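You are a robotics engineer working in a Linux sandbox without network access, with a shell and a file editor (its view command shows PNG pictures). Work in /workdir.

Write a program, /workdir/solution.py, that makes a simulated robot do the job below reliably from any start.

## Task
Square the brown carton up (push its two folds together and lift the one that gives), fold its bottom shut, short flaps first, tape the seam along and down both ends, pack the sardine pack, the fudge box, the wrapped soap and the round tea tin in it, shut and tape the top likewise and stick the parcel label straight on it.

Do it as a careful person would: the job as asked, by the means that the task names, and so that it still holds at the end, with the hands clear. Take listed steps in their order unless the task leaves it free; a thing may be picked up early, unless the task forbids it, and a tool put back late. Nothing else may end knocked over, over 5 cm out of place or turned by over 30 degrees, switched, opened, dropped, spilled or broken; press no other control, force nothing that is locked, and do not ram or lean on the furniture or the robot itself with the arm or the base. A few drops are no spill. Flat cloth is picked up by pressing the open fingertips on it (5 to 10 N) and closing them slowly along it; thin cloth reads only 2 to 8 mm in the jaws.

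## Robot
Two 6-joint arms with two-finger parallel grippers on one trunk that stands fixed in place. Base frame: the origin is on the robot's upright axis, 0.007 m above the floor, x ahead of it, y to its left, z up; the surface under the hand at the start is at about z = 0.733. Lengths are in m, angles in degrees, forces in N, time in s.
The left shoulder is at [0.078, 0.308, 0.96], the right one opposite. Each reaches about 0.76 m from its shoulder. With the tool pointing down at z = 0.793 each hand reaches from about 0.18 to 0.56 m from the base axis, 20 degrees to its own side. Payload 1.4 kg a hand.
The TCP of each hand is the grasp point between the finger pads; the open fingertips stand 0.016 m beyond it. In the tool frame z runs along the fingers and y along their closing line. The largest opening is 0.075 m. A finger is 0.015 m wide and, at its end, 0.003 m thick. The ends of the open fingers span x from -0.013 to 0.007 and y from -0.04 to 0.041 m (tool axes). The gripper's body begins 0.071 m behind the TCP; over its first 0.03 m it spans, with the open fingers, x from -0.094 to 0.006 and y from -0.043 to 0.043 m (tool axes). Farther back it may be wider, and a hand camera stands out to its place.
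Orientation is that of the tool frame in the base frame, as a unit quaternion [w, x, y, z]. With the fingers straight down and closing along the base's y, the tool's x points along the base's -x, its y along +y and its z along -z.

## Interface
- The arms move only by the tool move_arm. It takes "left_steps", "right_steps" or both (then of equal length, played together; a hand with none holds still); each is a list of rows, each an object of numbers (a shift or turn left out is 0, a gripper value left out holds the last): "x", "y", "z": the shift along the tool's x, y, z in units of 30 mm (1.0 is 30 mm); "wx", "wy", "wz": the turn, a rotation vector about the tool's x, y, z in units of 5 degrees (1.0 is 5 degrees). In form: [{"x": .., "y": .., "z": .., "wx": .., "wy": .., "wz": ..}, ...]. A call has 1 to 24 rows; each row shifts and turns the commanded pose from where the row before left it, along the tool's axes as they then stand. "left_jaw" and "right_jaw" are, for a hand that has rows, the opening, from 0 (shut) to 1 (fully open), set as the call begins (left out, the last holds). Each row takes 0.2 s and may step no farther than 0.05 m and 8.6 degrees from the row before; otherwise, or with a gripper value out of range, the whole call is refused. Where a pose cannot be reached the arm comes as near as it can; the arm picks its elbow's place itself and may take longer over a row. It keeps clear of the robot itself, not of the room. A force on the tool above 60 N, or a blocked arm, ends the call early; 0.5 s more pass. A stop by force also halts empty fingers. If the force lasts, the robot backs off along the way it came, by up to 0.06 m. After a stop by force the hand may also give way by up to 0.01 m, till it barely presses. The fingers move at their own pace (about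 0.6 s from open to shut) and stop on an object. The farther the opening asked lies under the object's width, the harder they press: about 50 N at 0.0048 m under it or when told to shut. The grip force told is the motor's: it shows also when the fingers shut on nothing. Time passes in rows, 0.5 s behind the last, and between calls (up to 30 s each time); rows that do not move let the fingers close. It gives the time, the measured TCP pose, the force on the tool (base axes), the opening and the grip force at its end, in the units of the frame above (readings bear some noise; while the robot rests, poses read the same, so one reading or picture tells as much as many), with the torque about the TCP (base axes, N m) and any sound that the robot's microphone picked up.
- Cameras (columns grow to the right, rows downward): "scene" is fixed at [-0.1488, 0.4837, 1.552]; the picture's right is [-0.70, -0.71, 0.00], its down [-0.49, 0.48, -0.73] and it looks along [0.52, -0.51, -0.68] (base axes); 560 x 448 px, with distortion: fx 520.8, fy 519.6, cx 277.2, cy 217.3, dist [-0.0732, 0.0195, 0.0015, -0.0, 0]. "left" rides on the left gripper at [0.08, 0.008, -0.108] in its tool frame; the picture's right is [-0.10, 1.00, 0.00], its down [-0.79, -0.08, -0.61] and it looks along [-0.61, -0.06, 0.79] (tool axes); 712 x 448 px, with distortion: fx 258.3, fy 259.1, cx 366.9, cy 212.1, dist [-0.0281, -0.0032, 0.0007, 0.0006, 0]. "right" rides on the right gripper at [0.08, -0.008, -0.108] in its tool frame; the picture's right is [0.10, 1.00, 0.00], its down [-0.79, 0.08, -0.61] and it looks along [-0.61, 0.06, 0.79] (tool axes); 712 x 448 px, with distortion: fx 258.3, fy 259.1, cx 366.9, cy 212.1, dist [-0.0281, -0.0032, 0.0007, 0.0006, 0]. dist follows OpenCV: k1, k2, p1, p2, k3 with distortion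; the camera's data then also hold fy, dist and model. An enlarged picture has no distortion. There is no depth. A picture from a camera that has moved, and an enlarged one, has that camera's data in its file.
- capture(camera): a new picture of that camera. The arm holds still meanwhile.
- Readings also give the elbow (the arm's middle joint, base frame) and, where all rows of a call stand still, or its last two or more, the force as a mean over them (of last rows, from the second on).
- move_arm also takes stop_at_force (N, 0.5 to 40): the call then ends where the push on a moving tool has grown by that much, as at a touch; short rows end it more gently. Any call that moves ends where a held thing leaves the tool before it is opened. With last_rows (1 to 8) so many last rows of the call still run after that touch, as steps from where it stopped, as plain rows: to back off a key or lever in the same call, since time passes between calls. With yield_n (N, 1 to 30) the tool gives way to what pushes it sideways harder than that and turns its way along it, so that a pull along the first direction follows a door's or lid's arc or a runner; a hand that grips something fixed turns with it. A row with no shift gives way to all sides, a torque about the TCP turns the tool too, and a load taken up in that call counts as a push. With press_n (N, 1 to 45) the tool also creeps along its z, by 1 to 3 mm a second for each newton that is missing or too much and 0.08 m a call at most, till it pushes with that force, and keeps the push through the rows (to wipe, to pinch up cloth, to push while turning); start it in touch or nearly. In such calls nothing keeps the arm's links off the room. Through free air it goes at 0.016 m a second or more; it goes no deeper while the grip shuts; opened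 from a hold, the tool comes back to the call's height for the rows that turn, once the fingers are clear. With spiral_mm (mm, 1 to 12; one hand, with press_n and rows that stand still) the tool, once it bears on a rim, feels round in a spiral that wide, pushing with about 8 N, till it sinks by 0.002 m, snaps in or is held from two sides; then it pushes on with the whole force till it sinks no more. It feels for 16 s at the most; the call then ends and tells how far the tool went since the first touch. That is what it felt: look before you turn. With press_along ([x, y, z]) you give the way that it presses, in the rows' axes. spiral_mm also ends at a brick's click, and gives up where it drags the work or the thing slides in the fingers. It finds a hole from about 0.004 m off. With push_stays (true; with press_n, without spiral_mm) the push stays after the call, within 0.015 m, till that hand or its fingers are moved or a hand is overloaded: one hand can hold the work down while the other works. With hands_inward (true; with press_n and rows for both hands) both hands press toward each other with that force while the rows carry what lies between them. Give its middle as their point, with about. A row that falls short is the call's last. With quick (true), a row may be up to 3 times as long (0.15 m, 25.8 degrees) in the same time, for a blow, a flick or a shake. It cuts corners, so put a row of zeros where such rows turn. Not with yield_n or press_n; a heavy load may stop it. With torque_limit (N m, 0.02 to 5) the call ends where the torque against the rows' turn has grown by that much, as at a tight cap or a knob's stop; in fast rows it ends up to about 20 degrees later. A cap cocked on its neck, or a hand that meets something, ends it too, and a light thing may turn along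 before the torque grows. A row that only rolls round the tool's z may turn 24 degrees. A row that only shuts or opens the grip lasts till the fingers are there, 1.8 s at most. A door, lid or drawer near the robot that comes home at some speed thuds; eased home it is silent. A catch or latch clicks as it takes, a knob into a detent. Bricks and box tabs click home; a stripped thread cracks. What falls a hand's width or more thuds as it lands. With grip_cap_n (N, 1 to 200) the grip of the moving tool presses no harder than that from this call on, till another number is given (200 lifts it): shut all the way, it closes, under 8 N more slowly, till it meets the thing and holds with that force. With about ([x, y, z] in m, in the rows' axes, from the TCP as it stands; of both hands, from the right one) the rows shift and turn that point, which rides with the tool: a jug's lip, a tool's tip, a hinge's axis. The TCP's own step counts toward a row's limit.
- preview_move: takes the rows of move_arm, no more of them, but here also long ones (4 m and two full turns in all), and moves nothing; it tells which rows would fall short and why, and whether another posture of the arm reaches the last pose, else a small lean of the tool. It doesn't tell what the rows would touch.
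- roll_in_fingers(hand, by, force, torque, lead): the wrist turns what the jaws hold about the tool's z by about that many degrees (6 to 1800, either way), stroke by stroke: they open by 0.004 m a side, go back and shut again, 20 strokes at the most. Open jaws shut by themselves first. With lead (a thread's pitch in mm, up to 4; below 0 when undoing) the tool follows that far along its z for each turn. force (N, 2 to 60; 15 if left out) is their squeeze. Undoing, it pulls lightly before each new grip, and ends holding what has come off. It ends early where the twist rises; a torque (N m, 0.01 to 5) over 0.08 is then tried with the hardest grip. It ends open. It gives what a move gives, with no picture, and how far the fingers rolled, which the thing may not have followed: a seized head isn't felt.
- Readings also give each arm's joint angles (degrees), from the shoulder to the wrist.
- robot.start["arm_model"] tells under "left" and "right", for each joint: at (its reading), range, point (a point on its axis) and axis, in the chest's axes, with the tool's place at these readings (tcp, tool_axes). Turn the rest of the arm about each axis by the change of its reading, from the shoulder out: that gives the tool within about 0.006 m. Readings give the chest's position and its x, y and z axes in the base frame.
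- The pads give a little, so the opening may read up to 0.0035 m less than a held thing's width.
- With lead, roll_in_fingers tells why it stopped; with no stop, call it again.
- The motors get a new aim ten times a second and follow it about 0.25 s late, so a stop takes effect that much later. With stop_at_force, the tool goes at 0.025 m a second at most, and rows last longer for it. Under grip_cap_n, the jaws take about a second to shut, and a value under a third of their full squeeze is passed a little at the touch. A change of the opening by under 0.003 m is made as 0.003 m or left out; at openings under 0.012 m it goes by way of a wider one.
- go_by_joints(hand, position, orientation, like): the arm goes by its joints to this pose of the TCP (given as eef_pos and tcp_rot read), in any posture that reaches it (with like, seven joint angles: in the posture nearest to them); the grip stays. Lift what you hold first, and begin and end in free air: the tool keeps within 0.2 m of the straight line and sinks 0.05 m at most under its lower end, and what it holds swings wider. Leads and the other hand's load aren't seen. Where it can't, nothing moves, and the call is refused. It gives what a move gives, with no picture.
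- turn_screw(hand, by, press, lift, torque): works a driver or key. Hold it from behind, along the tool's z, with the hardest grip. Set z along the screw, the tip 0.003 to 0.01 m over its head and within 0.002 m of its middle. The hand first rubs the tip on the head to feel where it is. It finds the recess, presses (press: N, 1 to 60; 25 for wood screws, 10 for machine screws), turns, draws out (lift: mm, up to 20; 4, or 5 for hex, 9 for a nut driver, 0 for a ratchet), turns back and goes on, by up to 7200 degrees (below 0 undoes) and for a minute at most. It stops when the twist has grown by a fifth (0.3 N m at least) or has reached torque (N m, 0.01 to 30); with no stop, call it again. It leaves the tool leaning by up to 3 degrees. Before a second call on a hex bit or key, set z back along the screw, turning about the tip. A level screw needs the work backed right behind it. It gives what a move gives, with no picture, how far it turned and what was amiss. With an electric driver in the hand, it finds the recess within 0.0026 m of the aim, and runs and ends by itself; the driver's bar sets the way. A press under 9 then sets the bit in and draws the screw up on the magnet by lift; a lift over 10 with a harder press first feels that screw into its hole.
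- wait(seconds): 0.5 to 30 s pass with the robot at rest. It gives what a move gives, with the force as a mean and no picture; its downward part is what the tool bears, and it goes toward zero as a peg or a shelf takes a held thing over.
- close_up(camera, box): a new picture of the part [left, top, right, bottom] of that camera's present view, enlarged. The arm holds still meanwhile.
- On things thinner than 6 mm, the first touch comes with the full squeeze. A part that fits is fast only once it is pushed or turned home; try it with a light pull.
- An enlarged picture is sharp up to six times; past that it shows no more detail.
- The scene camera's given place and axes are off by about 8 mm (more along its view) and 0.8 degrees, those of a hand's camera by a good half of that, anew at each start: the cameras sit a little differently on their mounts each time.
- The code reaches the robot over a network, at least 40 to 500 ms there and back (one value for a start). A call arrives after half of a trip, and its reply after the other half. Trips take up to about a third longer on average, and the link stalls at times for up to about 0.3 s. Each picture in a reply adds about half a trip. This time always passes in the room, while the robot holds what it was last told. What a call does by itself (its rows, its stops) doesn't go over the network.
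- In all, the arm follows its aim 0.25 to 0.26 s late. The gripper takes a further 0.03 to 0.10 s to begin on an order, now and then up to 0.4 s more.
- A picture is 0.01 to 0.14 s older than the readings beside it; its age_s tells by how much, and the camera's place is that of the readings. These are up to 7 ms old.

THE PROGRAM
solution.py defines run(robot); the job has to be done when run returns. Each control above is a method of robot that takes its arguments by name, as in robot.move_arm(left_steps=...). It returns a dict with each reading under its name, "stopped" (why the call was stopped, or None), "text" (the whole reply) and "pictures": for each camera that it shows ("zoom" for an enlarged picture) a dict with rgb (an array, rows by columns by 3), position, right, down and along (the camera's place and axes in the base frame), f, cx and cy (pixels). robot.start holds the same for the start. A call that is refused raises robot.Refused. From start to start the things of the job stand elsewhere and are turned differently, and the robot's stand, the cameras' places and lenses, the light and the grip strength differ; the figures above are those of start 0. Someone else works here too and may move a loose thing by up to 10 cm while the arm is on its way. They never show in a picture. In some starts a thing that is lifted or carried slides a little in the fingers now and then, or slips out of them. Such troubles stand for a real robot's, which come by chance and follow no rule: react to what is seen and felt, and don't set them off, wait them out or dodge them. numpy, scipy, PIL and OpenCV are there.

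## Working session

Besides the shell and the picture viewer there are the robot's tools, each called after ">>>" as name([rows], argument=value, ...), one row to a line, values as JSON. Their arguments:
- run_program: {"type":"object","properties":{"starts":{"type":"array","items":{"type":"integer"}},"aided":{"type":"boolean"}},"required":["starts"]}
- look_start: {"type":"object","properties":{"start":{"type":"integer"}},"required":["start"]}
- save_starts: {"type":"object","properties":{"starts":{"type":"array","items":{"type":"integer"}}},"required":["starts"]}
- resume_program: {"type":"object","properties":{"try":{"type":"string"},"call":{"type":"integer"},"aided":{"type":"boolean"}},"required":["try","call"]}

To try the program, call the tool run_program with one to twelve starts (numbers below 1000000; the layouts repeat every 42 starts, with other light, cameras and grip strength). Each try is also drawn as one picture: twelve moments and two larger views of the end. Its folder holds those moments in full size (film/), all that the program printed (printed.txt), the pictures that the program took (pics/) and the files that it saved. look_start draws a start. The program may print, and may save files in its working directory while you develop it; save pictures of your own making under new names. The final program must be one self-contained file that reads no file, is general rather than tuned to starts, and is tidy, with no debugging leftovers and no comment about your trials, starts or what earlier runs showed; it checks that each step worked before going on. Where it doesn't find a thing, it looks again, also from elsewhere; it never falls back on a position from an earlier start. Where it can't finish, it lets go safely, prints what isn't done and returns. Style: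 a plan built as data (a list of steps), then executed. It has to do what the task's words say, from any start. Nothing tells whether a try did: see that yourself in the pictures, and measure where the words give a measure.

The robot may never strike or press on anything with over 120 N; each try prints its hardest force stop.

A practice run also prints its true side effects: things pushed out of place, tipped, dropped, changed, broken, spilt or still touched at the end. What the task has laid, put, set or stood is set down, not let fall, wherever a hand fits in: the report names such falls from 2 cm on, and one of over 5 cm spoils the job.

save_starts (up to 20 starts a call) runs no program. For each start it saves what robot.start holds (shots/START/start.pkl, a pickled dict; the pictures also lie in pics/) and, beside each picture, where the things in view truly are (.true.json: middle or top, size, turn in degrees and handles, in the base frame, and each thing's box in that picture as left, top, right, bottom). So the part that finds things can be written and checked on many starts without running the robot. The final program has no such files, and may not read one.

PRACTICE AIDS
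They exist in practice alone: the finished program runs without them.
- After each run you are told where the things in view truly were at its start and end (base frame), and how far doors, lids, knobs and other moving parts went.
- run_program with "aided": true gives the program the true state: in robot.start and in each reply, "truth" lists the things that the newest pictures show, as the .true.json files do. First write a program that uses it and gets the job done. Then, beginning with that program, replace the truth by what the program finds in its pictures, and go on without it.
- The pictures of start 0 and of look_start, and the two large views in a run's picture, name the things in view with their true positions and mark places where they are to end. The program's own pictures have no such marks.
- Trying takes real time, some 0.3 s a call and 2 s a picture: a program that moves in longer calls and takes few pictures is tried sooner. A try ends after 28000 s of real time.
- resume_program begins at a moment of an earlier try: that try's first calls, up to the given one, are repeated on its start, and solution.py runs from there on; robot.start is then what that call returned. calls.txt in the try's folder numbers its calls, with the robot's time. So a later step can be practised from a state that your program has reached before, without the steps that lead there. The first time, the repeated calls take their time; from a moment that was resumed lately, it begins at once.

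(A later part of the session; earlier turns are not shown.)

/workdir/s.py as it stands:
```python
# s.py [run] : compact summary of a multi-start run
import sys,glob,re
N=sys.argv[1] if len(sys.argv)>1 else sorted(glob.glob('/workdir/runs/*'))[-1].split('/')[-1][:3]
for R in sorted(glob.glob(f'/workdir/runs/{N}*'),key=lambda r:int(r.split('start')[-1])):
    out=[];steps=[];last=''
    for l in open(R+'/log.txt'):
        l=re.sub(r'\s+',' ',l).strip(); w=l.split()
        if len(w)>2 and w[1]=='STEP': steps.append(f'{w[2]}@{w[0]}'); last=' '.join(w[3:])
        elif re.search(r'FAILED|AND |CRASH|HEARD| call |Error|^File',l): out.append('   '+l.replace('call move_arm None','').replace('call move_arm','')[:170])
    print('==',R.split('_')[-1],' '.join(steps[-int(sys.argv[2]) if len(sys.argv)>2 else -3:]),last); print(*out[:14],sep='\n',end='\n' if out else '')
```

```bash
cd /workdir; cat p/arms.py; grep -n "def tip_on" -A14 p/former.py; grep -n "def tip_at" -A5 p/*.py; grep -n "ANY_TURN =" -B1 -A2 p/*.py
```

```text
from geometry import *

# ---------------------------------------------------------------- the robot's build

SIDES = ("left", "right")
SIGN = {"left": 1.0, "right": -1.0}
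OTHER = {"left": "right", "right": "left"}

# Joint vectors are in radians: base yaw, three pitches, wrist yaw, roll; all right-handed,
# and zero with the upper arm upright and the rest pointing ahead.
UPPER, FORE, FORE_UP, WRIST, HAND, HAND_SIDE = 0.264, 0.245, 0.06, 0.074, 0.1663, 0.044
LINKS = pose([[0, 0, 0], [0.02, 0, 0], [0, 0, UPPER], [FORE, 0, FORE_UP], [WRIST, 0, 0], [0, 0, 0]])
JOINT_AXES = (2, 1, 1, 1, 2, 0)
TOOL = pose([HAND, 0, -HAND_SIDE], np.column_stack([-Z, Y, X]))
SHOULDER = {side: np.array([0.06, 0.3 * SIGN[side], 0.96]) for side in SIDES}
LOW = {"left": np.radians([-173, -88, -88, -88, -88, -118]), "right": np.radians([-148, -88, -88, -88, -88, -118])}
HIGH = {"left": np.radians([148, 118, 85, 88, 88, 118]), "right": np.radians([173, 118, 85, 88, 88, 118])}
STIFFNESS = np.array([80.0, 80, 80, 10, 10, 10])
FRICTION = np.radians([0.4, 1.0, 1.0, 1.2, 1.2, 1.2])
MOUNT = {side: pose([0.08, 0.008 * s, -0.108], axes([-0.61, -0.06 * s, 0.79], [-0.1 * s, 1, 0])) for side, s in SIGN.items()}
TRUE_AT = np.radians([0, 10, 16, 64, 0, 0])
TIP = np.array([-0.003, 0.0, 0.016])
ARM_BALLS = {1: np.array([(0, 0, 0.065, 0.042), (0, 0, 0.13, 0.042), (0, 0, 0.2, 0.042)]),
             2: np.array([(0, 0, 0, 0.055), (0.06, 0, 0.06, 0.045), (0.12, 0, 0.06, 0.038), (0.18, 0, 0.06, 0.038), (0.02, 0, 0.045, 0.08)]),
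             3: np.array([(0, 0, 0, 0.045), (0.03, 0, 0.05, 0.035), (0.074, 0, 0.06, 0.037)])}
POLE = np.outer([-0.09, -0.04, 0.02], Z)
TRUNK = [Solid(pose([0, 0, 0.82]), (0.165, 0.42, 0.036)), Solid(pose([-0.05, 0, 1.2]), (0.05, 0.1, 0.4))]


def hand_parts(opening):
    """Balls (x, y, z, radius) in the tool frame that cover the two fingers, the body, the motor and the camera."""
    finger = []
    for s in (0.0, 0.2, 0.45, 0.7, 0.95):
        r = 0.0015 + 0.011 * s
        finger += [(x, opening / 2 + r, 0.0145 - 0.078 * s, r) for x in np.linspace(0.005 - r, r - 0.010 - 0.078 * s, 2 + (s > 0.5))]
    return [np.array(finger), np.array(finger) * [1, -1, 1, 1],
            grid((-0.008, -0.044, -0.080), (-0.029, 0.029), [-0.085], [0.016]),
            grid([-0.044], [0], (-0.12, -0.15, -0.175), [0.032]),
            np.vstack([grid((0.005, 0.023, 0.041, 0.059), [0], [-0.122], [0.008]), (0.088, 0, -0.118, 0.018)])]


def carry(T, balls):
    """Centres of balls that ride on one pose or many."""
    return balls[:, :3] @ np.swapaxes(T[..., :3, :3], -1, -2) + T[..., None, :3, 3]


def outreach(q):
    """How far the wrist's middle is ahead of the arm's upright axis. Near that, the robot loses track of the posture."""
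    pitches = np.cumsum(q[..., 1:4], -1)
    return 0.02 + np.sin(pitches) @ [UPPER, FORE_UP, 0] + np.cos(pitches) @ [0, FORE, WRIST]


class Arm:
    """An arm's geometry. Its trim holds the offsets of its joints, and nudges of its camera and of its stand.

    The stand is placed so that the offsets leave the TCP where it is read in the posture TRUE_AT.
    Joint vectors, poses and trims may be single or come in arrays."""

    def __init__(self, side, trim=np.zeros(18)):
        self.side, self.offsets, self.mount = side, trim[..., :6], MOUNT[side] @ nudge(trim[..., 6:12])
        self.stand = pose(SHOULDER[side])
        read, bare = (self.forward(q)[..., :3, 3] for q in (TRUE_AT, TRUE_AT + self.offsets))
        self.stand = pose(read) @ nudge(trim[..., 12:]) @ pose(-bare) @ self.stand

    def frames(self, q):
        """Frames of the six links and of the tool."""
        q = np.asarray(q)
        T, frames, cos, sin = self.stand, [], np.cos(q), np.sin(q)
        for n, k in enumerate(JOINT_AXES):
            M = LINKS[n] + np.zeros(q.shape[:-1] + (1, 1))
            i, j = (k + 1) % 3, (k + 2) % 3
            M[..., i, i], M[..., j, j], M[..., j, i], M[..., i, j] = cos[..., n], cos[..., n], sin[..., n], -sin[..., n]
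            T = T @ M
            frames.append(T)
        return frames + [T @ TOOL]

    def forward(self, q):
        return self.frames(q)[-1]

    def jacobian(self, q, point):
        """How a point of the tool shifts with each joint."""
        frames = self.frames(q)
        w = np.stack([F[..., :3, k] for F, k in zip(frames, JOINT_AXES)], -1)
        return np.cross(w, apply(frames[-1], point)[..., None] - np.stack([F[..., :3, 3] for F in frames[:6]], -1), axis=-2)

    def inverse(self, T):
        """Joints for tool poses, and their least margin to a limit in degrees (below 0: out of reach)."""
        T = inv(self.stand) @ T
        x, y, z = (np.moveaxis(T[..., :3, k], -1, 0) for k in range(3))
        w = np.moveaxis(apply(T, [-HAND_SIDE, 0, -HAND]), -1, 0)
        q1 = np.arctan2(w[1], w[0])
        c, s = np.cos(q1), np.sin(q1)
        pitch = np.arctan2(-z[2], c * z[0] + s * z[1])
        q5 = np.arcsin(np.clip(c * z[1] - s * z[0], -1, 1))
        r = np.hypot(w[0], w[1]) - 0.02 - WRIST * np.cos(pitch)
        h = w[2] + WRIST * np.sin(pitch)
        fore, d = math.hypot(FORE, FORE_UP), np.hypot(r, h)
        bend = np.arccos(np.clip((d * d - UPPER ** 2 - fore ** 2) / (2 * UPPER * fore), -1, 1))
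        q2 = np.arctan2(r, h) - np.arctan2(fore * np.sin(bend), UPPER + fore * np.cos(bend))
        q3 = bend - math.pi / 2 + math.atan2(FORE_UP, FORE)
        q4 = wrap(pitch - q2 - q3, 2 * math.pi)
        up = np.array([c * np.sin(pitch), s * np.sin(pitch), np.cos(pitch)])
        q = np.stack([q1, q2, q3, q4, q5, np.arctan2((up * y).sum(0), -(up * x).sum(0))], -1)
        low, high = self.limits()
        return q, np.minimum(np.degrees(np.minimum(q - low, high - q).min(-1)), 500 * np.minimum(UPPER + fore - d, outreach(q) - 0.03))

    def limits(self):
        return LOW[self.side] + np.maximum(self.offsets, 0), HIGH[self.side] + np.minimum(self.offsets, 0)

    def balls(self, q, hand):
        """Centres and radii of the balls that cover the arm, after those of its hand."""
        frames = self.frames(q)
        groups = [(frames[6], hand)] + [(frames[k], balls) for k, balls in ARM_BALLS.items()]
        return np.concatenate([carry(*group) for group in groups], -2), np.concatenate([balls[:, 3] for _, balls in groups])

    def lumps(self, q, opening, own_camera):
        """Convex groups of balls that hide things from a camera."""
        frames = self.frames(q)
        parts = hand_parts(opening)
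        parts[:3] = [part * [1, 1, 1, 0] + np.c_[0 * r, 0.3 * r * np.sign(part[:, 1]), 0 * r, 1.3 * r] for part in parts[:3] for r in [part[:, 3]]]
        groups = [(frames[6], part) for part in parts[:4 if own_camera else 5]]
        groups += [(frames[0], np.array([(0, 0, -0.1, 0.05), (0.01, 0, 0, 0.055)])), (frames[2], ARM_BALLS[2][:4]),
                   (frames[1], np.array([(0, 0, 0, 0.045), (0, 0, UPPER, 0.045)])), (frames[3], ARM_BALLS[3])]
        return [(carry(*group), group[1][:, 3] + (0.003 if own_camera else 0.01)) for group in groups]


AS_READ = {side: Arm(side) for side in SIDES}


def off_trunk(side, Q, hand):
    """How far each ball of an arm is from the trunk, as the robot itself reckons it from these joint readings."""
    centres, radii = AS_READ[side].balls(Q, hand)
    return np.min([distance(centres, solid) for solid in TRUNK], 0) - radii


def admissible(side, Q, opening):
    """The nearest joint vectors that the robot will take as a command."""
    for _ in range(2):
        room = off_trunk(side, Q[:, None] + 0.001 * np.eye(7, 6), np.vstack(hand_parts(opening))).min(-1)
        slope = (room[:, :6] - room[:, 6:]) / 0.001
        Q = Q + slope * np.clip(0.006 - room[:, 6:], 0, 0.02) / ((slope ** 2).sum(1, keepdims=True) + 0.001)
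    least = np.maximum(LOW[side], np.radians([-180, -90, -74, -90, -86, -120]))
    return np.clip(Q, least + 0.02, HIGH[side] - [0.02, 0.02, 0.02, 0.02, 0.05, 0.02])
43:def tip_on(point, turns, *normals):
44-    """Tool poses whose shut fingertips touch, at the point, the faces with these normals."""
45-    return tip_at(point + sum((np.abs(n @ turns) @ [0.008, 0.003, 0])[..., None] * n for n in normals), turns)
46-
47-
48-class Former(Mover):
49-    """Opens the flat carton, stands it up and squares it."""
50-
51-    def fold_push(self, side, carton, angles, other=None, but=()):
52-        """The way of a hand's shut tips at its fold, from above the table through these corner angles.
53-
54-        Only a push on the very crease opens the carton, so the tips are so turned that, stood on the table, their foremost corner is level with it."""
55-        G = ground(carton.pose, self.table)
56-        out = SIGN[side] * G[:3, 0]
57-        creases = [[-0.12, 0, CARD] - rot(Y, a) @ X * (0.17 if a < 80 else 0.145) if side == "right" else [0.12, 0, CARD] for a in (FLAT, *angles)]
p/planner.py:25:def tip_at(point, R):
p/planner.py-26-    """Tool poses that put the fingertips at the point."""
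p/planner.py-27-    return pose(point - R @ TIP, R)
p/planner.py-28-
p/planner.py-29-
p/planner.py-30-def balls_round(solids, frame):
p/planner.py-21-
p/planner.py:22:ANY_TURN = tool_turns()
p/planner.py-23-
p/planner.py-24-
```

```bash
cd /workdir; for r in runs/09[0125]_start*; do grep -h -A3 "lifted off" $r/log.txt | grep "lifted" | sed "s|^|${r#runs/} |" ; done | cut -c1-110; python3 s.py 092 1 | cut -c1-170; python3 s.py 091 1| cut -c1-170;  python3 s.py 090 1| cut -c1-170
```

```text
090_start10 607    lifted off [-2 -1 9] [-0 -0 0]
090_start5 609    lifted off [-2 -2 4] [-0 -1 -0]
090_start7 650    lifted off [1 1 11] [0 -0 1]
090_start7 1403    lifted off [8 -8 38] [1 -0 4]
090_start8 679    lifted off [-2 -0 9] [0 -1 1]
090_start8 1253    lifted off [2 -2 8] [0 -1 0]
091_start11 570    lifted off [2 -0 3] [-0 1 -0]
091_start9 575    lifted off [-1 -1 11] [0 -0 1]
092_start1 570    lifted off [-1 -2 9] [-0 -0 1]
092_start1 1137    lifted off [5 -6 32] [1 -1 3]
092_start12 565    lifted off [-1 -3 6] [0 -1 0]
092_start12 1186    lifted off [6 -8 38] [1 -1 3]
092_start5 737    lifted off [-1 0 4] [-0 0 1]
092_start5 1376    lifted off [-1 1 13] [-1 1 2]
092_start6 563    lifted off [-1 -1 8] [-0 0 0]
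092_start6 1281    lifted off [1 -2 10] [-0 0 0]
092_start9 522    lifted off [-1 -1 9] [0 -1 1]
092_start9 1232    lifted off [6 -7 38] [0 0 4]
095_start1 555    lifted off [-0 -1 4] [-0 -0 -0]
095_start1 1482    lifted off [-2 -3 6] [-0 -1 -0]
095_start10 882    lifted off [1 -1 7] [-0 0 0]
095_start11 756    lifted off [0 1 -7] [-0 -0 -1]
095_start14 560    lifted off [-1 0 3] [-0 0 0]
095_start14 1282    lifted off [-0 -1 6] [-0 0 0]
095_start16 592    lifted off [-2 -1 8] [0 -1 0]
095_start16 1287    lifted off [-2 1 7] [-0 0 0]
095_start17 565    lifted off [1 -0 0] [0 -0 -0]
095_start19 571    lifted off [1 -2 -0] [-0 0 -1]
095_start19 1274    lifted off [-0 -3 5] [-0 -1 -1]
095_start19 1523    lifted off [-1 -3 3] [-0 -1 -0]
095_start4 554    lifted off [1 2 3] [-0 1 1]
095_start4 1279    lifted off [-1 -1 5] [-0 -0 0]
== start1 25@1311 press_label | sim 2306 wall 2508 cpu 144
   726 HEARD (thud)
== start3 8@528 set_for_taping | sim 802 wall 973 cpu 100
   64  stopped in row 11 (left hand): the held thing left the tool; the commanded pose is now the measured one ()
   64 FAILED lay_handy stopped in row 11 (left hand): the held thing left the tool; the commanded pose is now the measured one (lay_handy:153 make_room:180 shift_aside:17
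   589 FAILED tape the right hand was held up (tape:144 lay_tape:116 roll:104 creep:185 move:180 play:167)
   696 FAILED tape the tape gun's roller left its way (tape:153 lay_tape:116 roll:109)
   747 FAILED tape the tape gun's roller left its way (tape:144 lay_tape:116 roll:109)
   836 FAILED tape the tape gun's roller left its way (tape:144 lay_tape:121 roll:109)
== start5 25@1532 press_label | sim 2248 wall 2497 cpu 292
   485  (right hand out of reach, approached as far as the arm can: row 8 (row 8: joint 4 at its end (1 is at the shoulder); short by 0.025 m and 2.0 degrees))
   486 FAILED fold_long a pose was out of reach (fold_long:230 shut_long:201 come_to:177 go:171 play:163)
== start6 25@1460 press_label | sim 1805 wall 2189 cpu 152
== start9 25@1415 press_label | sim 1909 wall 2195 cpu 155
   1002  (the right forearm leant on something, up to 4 N)
   1003  (the right forearm leant on something, up to 5 N)
   1004  (the right forearm leant on something, up to 6 N)
   1005  (the right forearm leant on something, up to 8 N)
   1006  (the right forearm leant on something, up to 6 N)
== start10 8@637 set_for_taping | sim 973 wall 1136 cpu 148
   389  (right hand out of reach, approached as far as the arm can: row 4 (row 4: the arm can't take that pose from this posture; short by 0.014 m and 4.0 degr)
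   390 FAILED fold_long a pose was out of reach (fold_long:230 shut_long:201 come_to:177 go:171 play:163)
   428  (right hand out of reach, approached as far as the arm can: row 3 (row 3: joint 4 at its end (1 is at the shoulder); short by 0.008 m and 2.0 degrees))
   429 FAILED fold_long a pose was out of reach (fold_long:230 shut_long:201 come_to:177 go:171 play:163)
   536 FAILED fold_long the long flaps sprang back too far (fold_long:235)
   681 HEARD (thud)
   681  stopped in row 5 (right hand): the held thing left the tool; the commanded pose is now the measured one ()
   681 FAILED tape stopped in row 5 (right hand): the held thing left the tool; the commanded pose is now the measured one (tape:134 come_to:177 go:171 play:158)
   715 FAILED tape the tape gun is nowhere in sight (tape:130 take_gun:49 take:105 close_look:44 hunt:137)
   749 FAILED tape the tape gun is nowhere in sight (tape:130 take_gun:49 take:105 close_look:44 hunt:137)
== start11 8@393 set_for_taping | sim 620 wall 787 cpu 88
   435 FAILED tape the right hand lacks reach or room (tape:134 come_to:175)
   455 FAILED tape the right hand lacks reach or room (tape:134 come_to:175)
   475 FAILED tape the right hand lacks reach or room (tape:134 come_to:175)
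   495 FAILED tape the right hand lacks reach or room (tape:134 come_to:175)
== start12 25@1339 press_label | sim 2157 wall 2493 cpu 153
== start1 1@45 calibrate | sim 100 wall 140 cpu 26
   48 CRASH ~~~~~~~~~~~~~~~~^^^^^^^^^^^^^^^^^^^^^^^^^^^^^^^^^^^^^^^^^^^^^^^^^^^^^^^^^^^^^^^^^^^^^^^^^^^^^^^^^^^^^^^^^^^
   File "/workdir/snap/1799060979/mover.py", line 169, in shift_aside
   File "/workdir/snap/1799060979/mover.py", line 165, in setting_down
   File "/workdir/snap/1799060979/mover.py", line 158, in free_spots
   TypeError: can't multiply sequence by non-int of type 'numpy.bool'
== start3 1@45 calibrate | sim 76 wall 124 cpu 26
   48 CRASH ~~~~~~~~~~~~~~~~^^^^^^^^^^^^^^^^^^^^^^^^^^^^^^^^^^^^^^^^^^^^^^^^^^^^^^^^^^^^^^^^^^^^^^^^^^^^^^^^^^^^^^^^^^^
   File "/workdir/snap/1799060979/mover.py", line 169, in shift_aside
   File "/workdir/snap/1799060979/mover.py", line 165, in setting_down
   File "/workdir/snap/1799060979/mover.py", line 158, in free_spots
   TypeError: can't multiply sequence by non-int of type 'numpy.bool'
== start5 1@47 calibrate | sim 90 wall 121 cpu 24
   50 CRASH ~~~~~~~~~~~~~~~~^^^^^^^^^^^^^^^^^^^^^^^^^^^^^^^^^^^^^^^^^^^^^^^^^^^^^^^^^^^^^^^^^^^^^^^^^^^^^^^^^^^^^^^^^^^
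   File "/workdir/snap/1799060979/mover.py", line 169, in shift_aside
   File "/workdir/snap/1799060979/mover.py", line 165, in setting_down
   File "/workdir/snap/1799060979/mover.py", line 158, in free_spots
   TypeError: can't multiply sequence by non-int of type 'numpy.bool'
== start6 1@49 calibrate | sim 101 wall 115 cpu 24
   52 CRASH ~~~~~~~~~~~~~~~~^^^^^^^^^^^^^^^^^^^^^^^^^^^^^^^^^^^^^^^^^^^^^^^^^^^^^^^^^^^^^^^^^^^^^^^^^^^^^^^^^^^^^^^^^^^
   File "/workdir/snap/1799060979/mover.py", line 169, in shift_aside
   File "/workdir/snap/1799060979/mover.py", line 165, in setting_down
   File "/workdir/snap/1799060979/mover.py", line 158, in free_spots
   TypeError: can't multiply sequence by non-int of type 'numpy.bool'
== start9 12@682 pack | sim 944 wall 1081 cpu 116
   216 FAILED square the carton did not stay square (square:401)
   691 CRASH py", line 69, in carry_out
   File "/workdir/snap/1799060979/packer.py", line 82, in pack
   File "/workdir/snap/1799060979/packer.py", line 60, in bring_near
   File "/workdir/snap/1799060979/mover.py", line 158, in free_spots
   TypeError: can't multiply sequence by non-int of type 'numpy.bool'
== start10 1@46 calibrate | sim 81 wall 123 cpu 26
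   49 CRASH ~~~~~~~~~~~~~~~~^^^^^^^^^^^^^^^^^^^^^^^^^^^^^^^^^^^^^^^^^^^^^^^^^^^^^^^^^^^^^^^^^^^^^^^^^^^^^^^^^^^^^^^^^^^
   File "/workdir/snap/1799060979/mover.py", line 169, in shift_aside
   File "/workdir/snap/1799060979/mover.py", line 165, in setting_down
   File "/workdir/snap/1799060979/mover.py", line 158, in free_spots
   TypeError: can't multiply sequence by non-int of type 'numpy.bool'
== start11 11@631 turn_over | sim 891 wall 1057 cpu 112
   640 CRASH py", line 69, in carry_out
   File "/workdir/snap/1799060979/packer.py", line 82, in pack
   File "/workdir/snap/1799060979/packer.py", line 60, in bring_near
   File "/workdir/snap/1799060979/mover.py", line 158, in free_spots
   TypeError: can't multiply sequence by non-int of type 'numpy.bool'
== start12 1@45 calibrate | sim 92 wall 131 cpu 25
   48 CRASH ~~~~~~~~~~~~~~~~^^^^^^^^^^^^^^^^^^^^^^^^^^^^^^^^^^^^^^^^^^^^^^^^^^^^^^^^^^^^^^^^^^^^^^^^^^^^^^^^^^^^^^^^^^^
   File "/workdir/snap/1799060979/mover.py", line 169, in shift_aside
   File "/workdir/snap/1799060979/mover.py", line 165, in setting_down
   File "/workdir/snap/1799060979/mover.py", line 158, in free_spots
   TypeError: can't multiply sequence by non-int of type 'numpy.bool'
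== start1 2@310 lay_handy | sim 608 wall 564 cpu 55
   191 FAILED open_up the left hand was held up (open_up:333 take_through:293 move:180 play:167)
   244 FAILED open_up the left hand lacks reach or room (open_up:311 raise_walls:241 come_to:171)
   293 FAILED open_up the left hand lacks reach or room (open_up:311 raise_walls:241 come_to:171)
   316 FAILED open_up the left hand lacks reach or room (open_up:311 raise_walls:241 come_to:171)
== start5 11@671 turn_over | sim 981 wall 1114 cpu 116
   212  stopped in row 4 (right hand): the held thing left the tool; the commanded pose is now the measured one ()
   357 FAILED fold_short the left hand was held up (fold_short:173 push_flaps:126 creep:185 move:180 play:167)
   709 FAILED pack the right hand lacks reach or room (pack:71 take:102 come_to:171)
   764 FAILED pack the right hand lacks reach or room (pack:71 take:102 come_to:171)
   799  stopped in row 6 (left hand): the held thing left the tool; the commanded pose is now the measured one ()
   799 FAILED pack stopped in row 6 (left hand): the held thing left the tool; the commanded pose is now the measured one (pack:69 shift_aside:164 take:119 move:180 play:
   820 CRASH Traceback (most recent call last):
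   File "solution.py", line 8, in run
   File "/workdir/snap/1799057982/job.py", line 68, in carry_out
   File "/workdir/snap/1799057982/packer.py", line 60, in pack
   File "/workdir/snap/1799057982/packer.py", line 29, in look_inside
   KeyError: 'sardine pack'
== start7 24@1583 press_label | sim 2128 wall 2396 cpu 178
   985 FAILED fold_short the left hand was held up (fold_short:173 push_flaps:126 creep:185 move:180 play:167)
   1093 FAILED fold_short the short flaps sprang back too far (fold_short:179)
   1198  (the right forearm leant on something, up to 5 N)
   1199  (the right forearm leant on something, up to 5 N)
   1200  (the right forearm leant on something, up to 6 N)
   1201  (the right forearm leant on something, up to 7 N)
== start8 24@1405 press_label | sim 1721 wall 2020 cpu 155
   409  (right hand out of reach, approached as far as the arm can: row 3 (row 3: the arm can't take that pose from this posture; short by 0.024 m and 7.0 degr)
   410 FAILED fold_long a pose was out of reach (fold_long:230 shut_long:201 come_to:173 go:168 play:163)
== start9 3@241 open_up | sim 373 wall 456 cpu 112
   138 FAILED open_up the left hand was held up (open_up:333 take_through:293 move:180 play:167)
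   169 FAILED square the left hand lacks reach or room (square:369 pinch:279 come_to:171)
   195 FAILED square the left hand lacks reach or room (square:369 pinch:279 come_to:171)
   222 FAILED square the left hand lacks reach or room (square:369 pinch:279 come_to:171)
   247 FAILED square the left hand lacks reach or room (square:369 pinch:279 come_to:171)
== start10 13@822 pack | sim 1131 wall 1287 cpu 114
   645 FAILED return_gun the tape gun did not get down to its place (return_gun:69 put:141)
   872  stopped in row 6 (right hand): the held thing left the tool; the commanded pose is now the measured one ()
   872 FAILED pack stopped in row 6 (right hand): the held thing left the tool; the commanded pose is now the measured one (pack:71 take:119 move:180 play:158)
   876  stopped in row 1 (right hand): the held thing left the tool; the commanded pose is now the measured one ()
   876 AND stopped in row 1 (right hand): the held thing left the tool; the commanded pose is now the measured one
   895 FAILED pack the wrapped soap slipped out of the jaws (pack:77 check_held:77)
   925 FAILED pack the right hand was held up (pack:69 shift_aside:164 take:98 push_free:87 move:180 play:167)
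   1008 FAILED pack the right hand lacks reach or room (pack:76 come_to:171)
```

```bash
cd /workdir; cat p/planner.py
```

```text
from rig import *

# ---------------------------------------------------------------- planning moves

# One moment of a move: a pose for each candidate, the jaws' opening, the solids to keep off,
# those that the fingertips may touch, balls that cover what is held, and the other arm's joints.
Stage = namedtuple("Stage", "poses opening solids touched held other", defaults=((), np.zeros((0, 4)), None))
Choice = namedtuple("Choice", "cost side poses index")

# A hand's tips, the corners of its body and its camera.
HAND_ENDS = np.vstack([[*TIP, 0], hand_parts(0)[2], hand_parts(0)[4][-1]])


def tool_turns():
    """An even spread of tool orientations, from level to straight down."""
    n = np.arange(160) + 0.5
    z = 0.05 - 1.05 * n / len(n)
    ways = np.c_[np.sqrt(1 - z * z) * np.cos(2.39996 * n), np.sqrt(1 - z * z) * np.sin(2.39996 * n), z]
    return (axes(ways, X)[:, None] @ rot(Z, np.arange(0, 360, 20))).reshape(-1, 3, 3)


ANY_TURN = tool_turns()


def tip_at(point, R):
    """Tool poses that put the fingertips at the point."""
    return pose(point - R @ TIP, R)


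def balls_round(solids, frame):
    """Balls that roughly cover solids, in the given frame."""
    balls = []
    for solid in moved(inv(frame), solids):
        r = max(min(solid.half), 0.008)
        inside = np.maximum(np.array(solid.half) - r, 0) * (1 if solid.sides == 4 else 0.8)
        centres = grid(*[np.linspace(-h, h, int(2 * h / (r + 0.025)) + 2) if h > 0.005 else [0] for h in inside])
        balls.append(np.c_[apply(solid.pose, centres), np.full(len(centres), r)])
    return np.concatenate(balls)


def viewpoints(side, target, distances, elevations):
    """Tool poses whose camera sees the target just beyond the fingertips."""
    far, around, down, roll = grid(distances, range(0, 360, 15), elevations, range(0, 360, 20)).T
    looking = rot(Z, around) @ rot(Y, down + 90)
    return pose(target - far[:, None] * looking[:, :, 2], looking @ rot(Z, roll) @ rot(X, -18)) @ inv(MOUNT[side])


def stacked(stages):
    return np.array(np.broadcast_arrays(*[np.reshape(stage.poses, (-1, 4, 4)) for stage in stages]))


def cheapest(choices):
    return min(choices, key=lambda choice: choice[0])


class Planner(Rig):
    """Knows where the things are, and finds postures and ways that keep off them."""

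    def __init__(self, robot):
        super().__init__(robot)
        self.table, self.things = 0.74, {}

    def solids(self, *but):
        return [solid for name, thing in self.things.items() if name not in but for solid in shape(name, thing)]

    def cramp(self, side, Q, stage, room=None):
        """How much each ball of the arm lacks of its clearance at each joint vector: 0 for nothing, 1 at a touch."""
        hand = np.vstack(hand_parts(stage.opening) + [stage.held])
        centres, radii = self.arms[side].balls(Q, hand)
        behind = np.ones(len(radii))
        behind[:len(hand)] = np.r_[TIP[2] - hand[:len(hand) - len(stage.held), 2], np.full(len(stage.held), 0.009)]
        want = np.clip(0.3 * behind, 0.004, 0.022) if room is None else np.full(len(radii), room)
        firm = (behind > 0.01) | (room is not None)
        lack = np.maximum(1 - (centres[..., 2] - radii - self.table - 1.5 * (room or 0)) / want, 0) * firm
        lack = np.maximum(lack, 1.2 - off_trunk(side, Q - self.arms[side].offsets, hand) / 0.024)
        flat = centres.reshape(-1, len(radii), 3)
        middles = flat.mean(0)
        sweep = np.linalg.norm(flat - middles, axis=2).max(0) + radii + want
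        for solids, counted in ((stage.solids, True), (stage.touched, firm)):
            for solid in solids:
                near = np.flatnonzero((distance(middles, solid) < sweep) & counted)
                if len(near):
                    lack[..., near] = np.maximum(lack[..., near], 1 - (distance(centres[..., near, :], solid) - radii[near]) / want[near])
        big = np.flatnonzero((radii > 0.0075) | (behind < 0.005))
        own = big[big < len(hand)]
        upper = carry(self.arms[side].frames(Q)[1], np.outer([0, 0.06, 0.12, 0.18], [0, 0, 1, 0]))
        for others, size in ((upper, 0.045), (SHOULDER[side] + POLE, 0.062)):
            apart = np.linalg.norm(centres[..., own, None, :] - others[..., None, :, :], axis=-1).min(-1) - radii[own] - size
            lack[..., own] = np.maximum(lack[..., own], 1.5 - apart / 0.03)
        if stage.other is not None:
            other = OTHER[side]
            others, sizes = self.arms[other].balls(stage.other, np.vstack(hand_parts(self.opening(other)) + [self.load[other].balls]))
            mine, others = centres[..., big, :], np.vstack([others, SHOULDER[other] + POLE])
            radii, sizes = (r + 0.008 * (r > 0.033) for r in (radii[big], np.r_[sizes, [0.056] * len(POLE)]))
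            apart = np.sqrt(np.maximum((mine ** 2).sum(-1)[..., None] + (others ** 2).sum(-1) - 2 * mine @ others.T, 0))
            lack[..., big] = np.maximum(lack[..., big], 1 - ((apart - sizes).min(-1) - radii) / (0.03 + min(room or 0, 0.03)))
        return lack

    def rate(self, side, stages, prefer=0.0, stay=0.01, slack=np.inf):
        """What each candidate costs in reach and clearance; those that cannot come within slack of the best get no cost."""
        Q, margin = self.arms[side].inverse(stacked(stages))
        margin = np.minimum(margin, 84 - np.degrees(np.abs(Q[..., 4]))).min(0)
        cost = prefer + 2 * np.maximum(0, 1 - margin / 20) ** 2 + (12 - margin) * (margin < 2) + stay * ((Q[0] - self.aim[side]) ** 2).sum(-1)
        cost = cost + 10 * (np.abs(np.diff(Q, axis=0)) > 2.2).any((0, 2))
        order, total = np.argsort(cost), np.full(len(cost), np.inf)
        for first in range(0, min(len(order), 1500), 150):
            batch = order[first:first + 150]
            if first and cost[batch[0]] > min(total.min() + slack, cost.min() + 10):
                break
            lack = np.array([self.cramp(side, q[batch], stage).max(-1) for q, stage in zip(Q, stages)])
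            total[batch] = cost[batch] + 4 * lack.max(0) ** 2
            if total[batch].min() == total.min():  #D
                n = total[batch].argmin()  #D
                self.why = (side, round(total.min(), 2), "margin", round(margin[batch[n]]), "lack", lack[:, n].round(1), "q", np.degrees(Q[0, batch[n]]).round())  #D
        return total

    def choose(self, side, stages, prefer=0.0, stay=0.01):
        """The candidate that is best within reach and clear of things at all stages."""
        total = self.rate(side, stages, prefer, stay, -0.2)
        WHYS[total.min()] = self.why  #D
        return Choice(total.min(), side, stacked(stages)[:, total.argmin()], total.argmin())

    def route(self, side, goal, stage):
        """Joint vectors, a row apart, along a smooth way to the goal that keeps off everything."""
        start, chance = self.aim[side], np.random.default_rng(int(10 * self.reply["time"]))

        def ways(bows, count):
            u = (0.5 - 0.5 * np.cos(np.linspace(0, math.pi, count)))[:, None]
            return start + u * (goal - start) + np.hstack([9 * u * (1 - u) ** 3, 16 * (u - u * u) ** 2, 9 * u ** 3 * (1 - u)]) @ bows

        ends = self.cramp(side, np.array([start, goal]), stage, 0.03)
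        ends = np.maximum(ends, np.minimum(0.3, ends.max(1, keepdims=True)))
        places = self.arms[side].forward(np.array([start, goal]))[:, :3, 3]

        def costs(bows):
            Q = ways(bows, 26)[:, 1:-1]
            away = np.linalg.norm(self.arms[side].forward(Q)[..., None, :3, 3] - places, axis=-1)
            lack = np.maximum(self.cramp(side, Q, stage, 0.03) - (ends * np.clip(1.1 - away[..., None] / 0.15, 0, 1)).max(-2), 0).max(-1)
            low = np.minimum(np.maximum(self.arms[side].limits()[0] + 0.1, [-3, -1.3, -1.2, -3, -1.3, -3]), np.minimum(start, goal))
            high = np.maximum(np.minimum(self.arms[side].limits()[1] - 0.1, [3, 3, 3, 3, 1.3, 3]), np.maximum(start, goal))
            beyond = np.maximum(0, np.maximum(low - Q, Q - high)).sum((1, 2))
            beyond += 10 * np.maximum(0, min(0.06, outreach(start), outreach(goal)) - outreach(Q)).sum(1)
            length = np.linalg.norm(np.diff(Q, axis=1) * [1, 1, 1, 0.5, 0.5, 0.3], axis=2).sum(1)
            return 5 * (lack ** 2).sum(1) + 20 * beyond, length, lack.max(1)

        raised = np.array([[0, -0.3, 0, 0.3, 0, 0], [0, 0, -0.3, 0.3, 0, 0], [0, -0.3, -0.1, 0, 0, 0], [0, -0.3, 0.15, 0, 0, 0]])
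        bows = np.concatenate([np.zeros((1, 3, 6))] + [raised[:, None] * np.array(shares)[:, None] * size for size in (0.4, 1, 1.8)
                                                       for shares in ((1, 0, 0), (0, 0, 1), (0.8, 0, 0.8))])
        for width in (0.3, 0.2, 0.4, 0.15, 0.3, 0.1, 0.15, 0.07, 0.05, 0.03):
            harm, length, worst = costs(bows)
            order = np.argsort(harm + length)
            best = bows[order[0]]
            if harm[order[0]] < 0.1:
                break
            noise = chance.normal(size=(50, 3, 6)) * width * chance.uniform(0.1, 1, (50, 3, 1))
            bows = np.concatenate([bows[order[:5]], bows[order[np.arange(50) % 5]] * chance.uniform(0.8, 1.1, (50, 1, 1)) + noise])
        if harm[order[0]] > 0.3:  #D
            log("   route", side, "harm", harm[order[0]], "worst", worst[order[0]], "ends", ends, "length", length[order[0]])  #D
        if worst[order[0]] > 0.9:
            raise Failed(f"the {side} arm has no free way")
        Q = ways(best, 100)
        far, turned = gap(self.arms[side].forward(Q[:-1]), self.arms[side].forward(Q[1:]))
        rows = np.r_[0, np.cumsum(np.max([far / 0.04, turned / 7, np.abs(np.diff(Q, axis=0)).max(1) / 0.17], 0))]
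        at = np.linspace(0, rows[-1], int(rows[-1]) + 2)[1:]
        return np.transpose([np.interp(np.r_[at[:-1], rows[-1] - min(0.3, 0.3 * rows[-1]), rows[-1]], rows, column) for column in Q.T])

    def go(self, side, goal, opening=None, but=()):
        """Take a hand through free air to a pose."""
        widest = max(self.opening(side), opening or 0)
        stage = Stage(goal, widest, self.solids(*but), (), self.load[side].balls, self.joints(OTHER[side]))
        self.bias[side] = np.zeros(6)
        self.play({side: self.route(side, self.arms[side].inverse(goal)[0], stage)}, jaws=None if opening is None else {side: opening})
        if not self.load[side].weight:
            self.learn_friction(side)

    def drawn_back(self, side, start, up):
        """A pose this much higher that the hand can go straight to."""
        steps = np.c_[grid((-0.06, -0.03, 0, 0.03, 0.06), (-0.06, -0.03, 0, 0.03, 0.06)), np.full(25, up)]
        stages = [Stage(pose(share * steps) @ start, self.opening(side), (), self.solids(), self.load[side].balls, self.joints(OTHER[side]))
                  for share in (0.3, 0.6, 1)]
        return self.choose(side, stages, 5 * np.hypot(*steps[:, :2].T)).poses[-1]

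    def nearness(self, side, Q, points):
        """How near the arm comes to the points, at one joint vector or many."""
        return KDTree(points).query(self.arms[side].balls(Q, HAND_ENDS)[0])[0].min(-1)

    def lookout(self, side, target, far=0.42, aside=0.3, keep_off=None):
        """Take a hand out of the other's way, and away from any points given, to where its camera sees the target."""
        poses = viewpoints(side, target, far * np.array([0.7, 0.85, 1, 1.15, 1.3]), (35, 45, 55, 65, 75))
        eyes = (poses @ MOUNT[side])[:, :3, 3] - target
        prefer = (30 * (np.linalg.norm(eyes, axis=1) - far) ** 2 + 4 * (unit(eyes)[:, 2] - 0.75) ** 2
                  + 60 * np.maximum(0, aside - SIGN[side] * (poses[:, 1, 3] - target[1])) ** 2
                  + 200 * np.maximum(0, self.table + 0.24 - poses[:, 2, 3]) ** 2 + 200 * np.maximum(0, 0.15 - poses[:, 0, 3]) ** 2)
        Q, margin = self.arms[side].inverse(poses)
        fair = margin > min(0, margin.max() - 5)
        poses, prefer = poses[fair], prefer[fair]
        parts = self.arms[side].balls(Q[fair], hand_parts(0)[3])[0] - target
        prefer += np.maximum(0, 1 - np.linalg.norm(np.cross(parts, unit(self.scene["position"] - target)), axis=2) / 0.2).mean(1) * 3
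        if keep_off is not None:
            prefer += (np.maximum(0, 0.2 - self.nearness(side, Q[fair], keep_off)) / 0.04) ** 2
        stage = Stage(poses, OPEN, self.solids(), (), self.load[side].balls, self.joints(OTHER[side]))
        self.go(side, self.choose(side, [stage], prefer, 0.03).poses[0])
```

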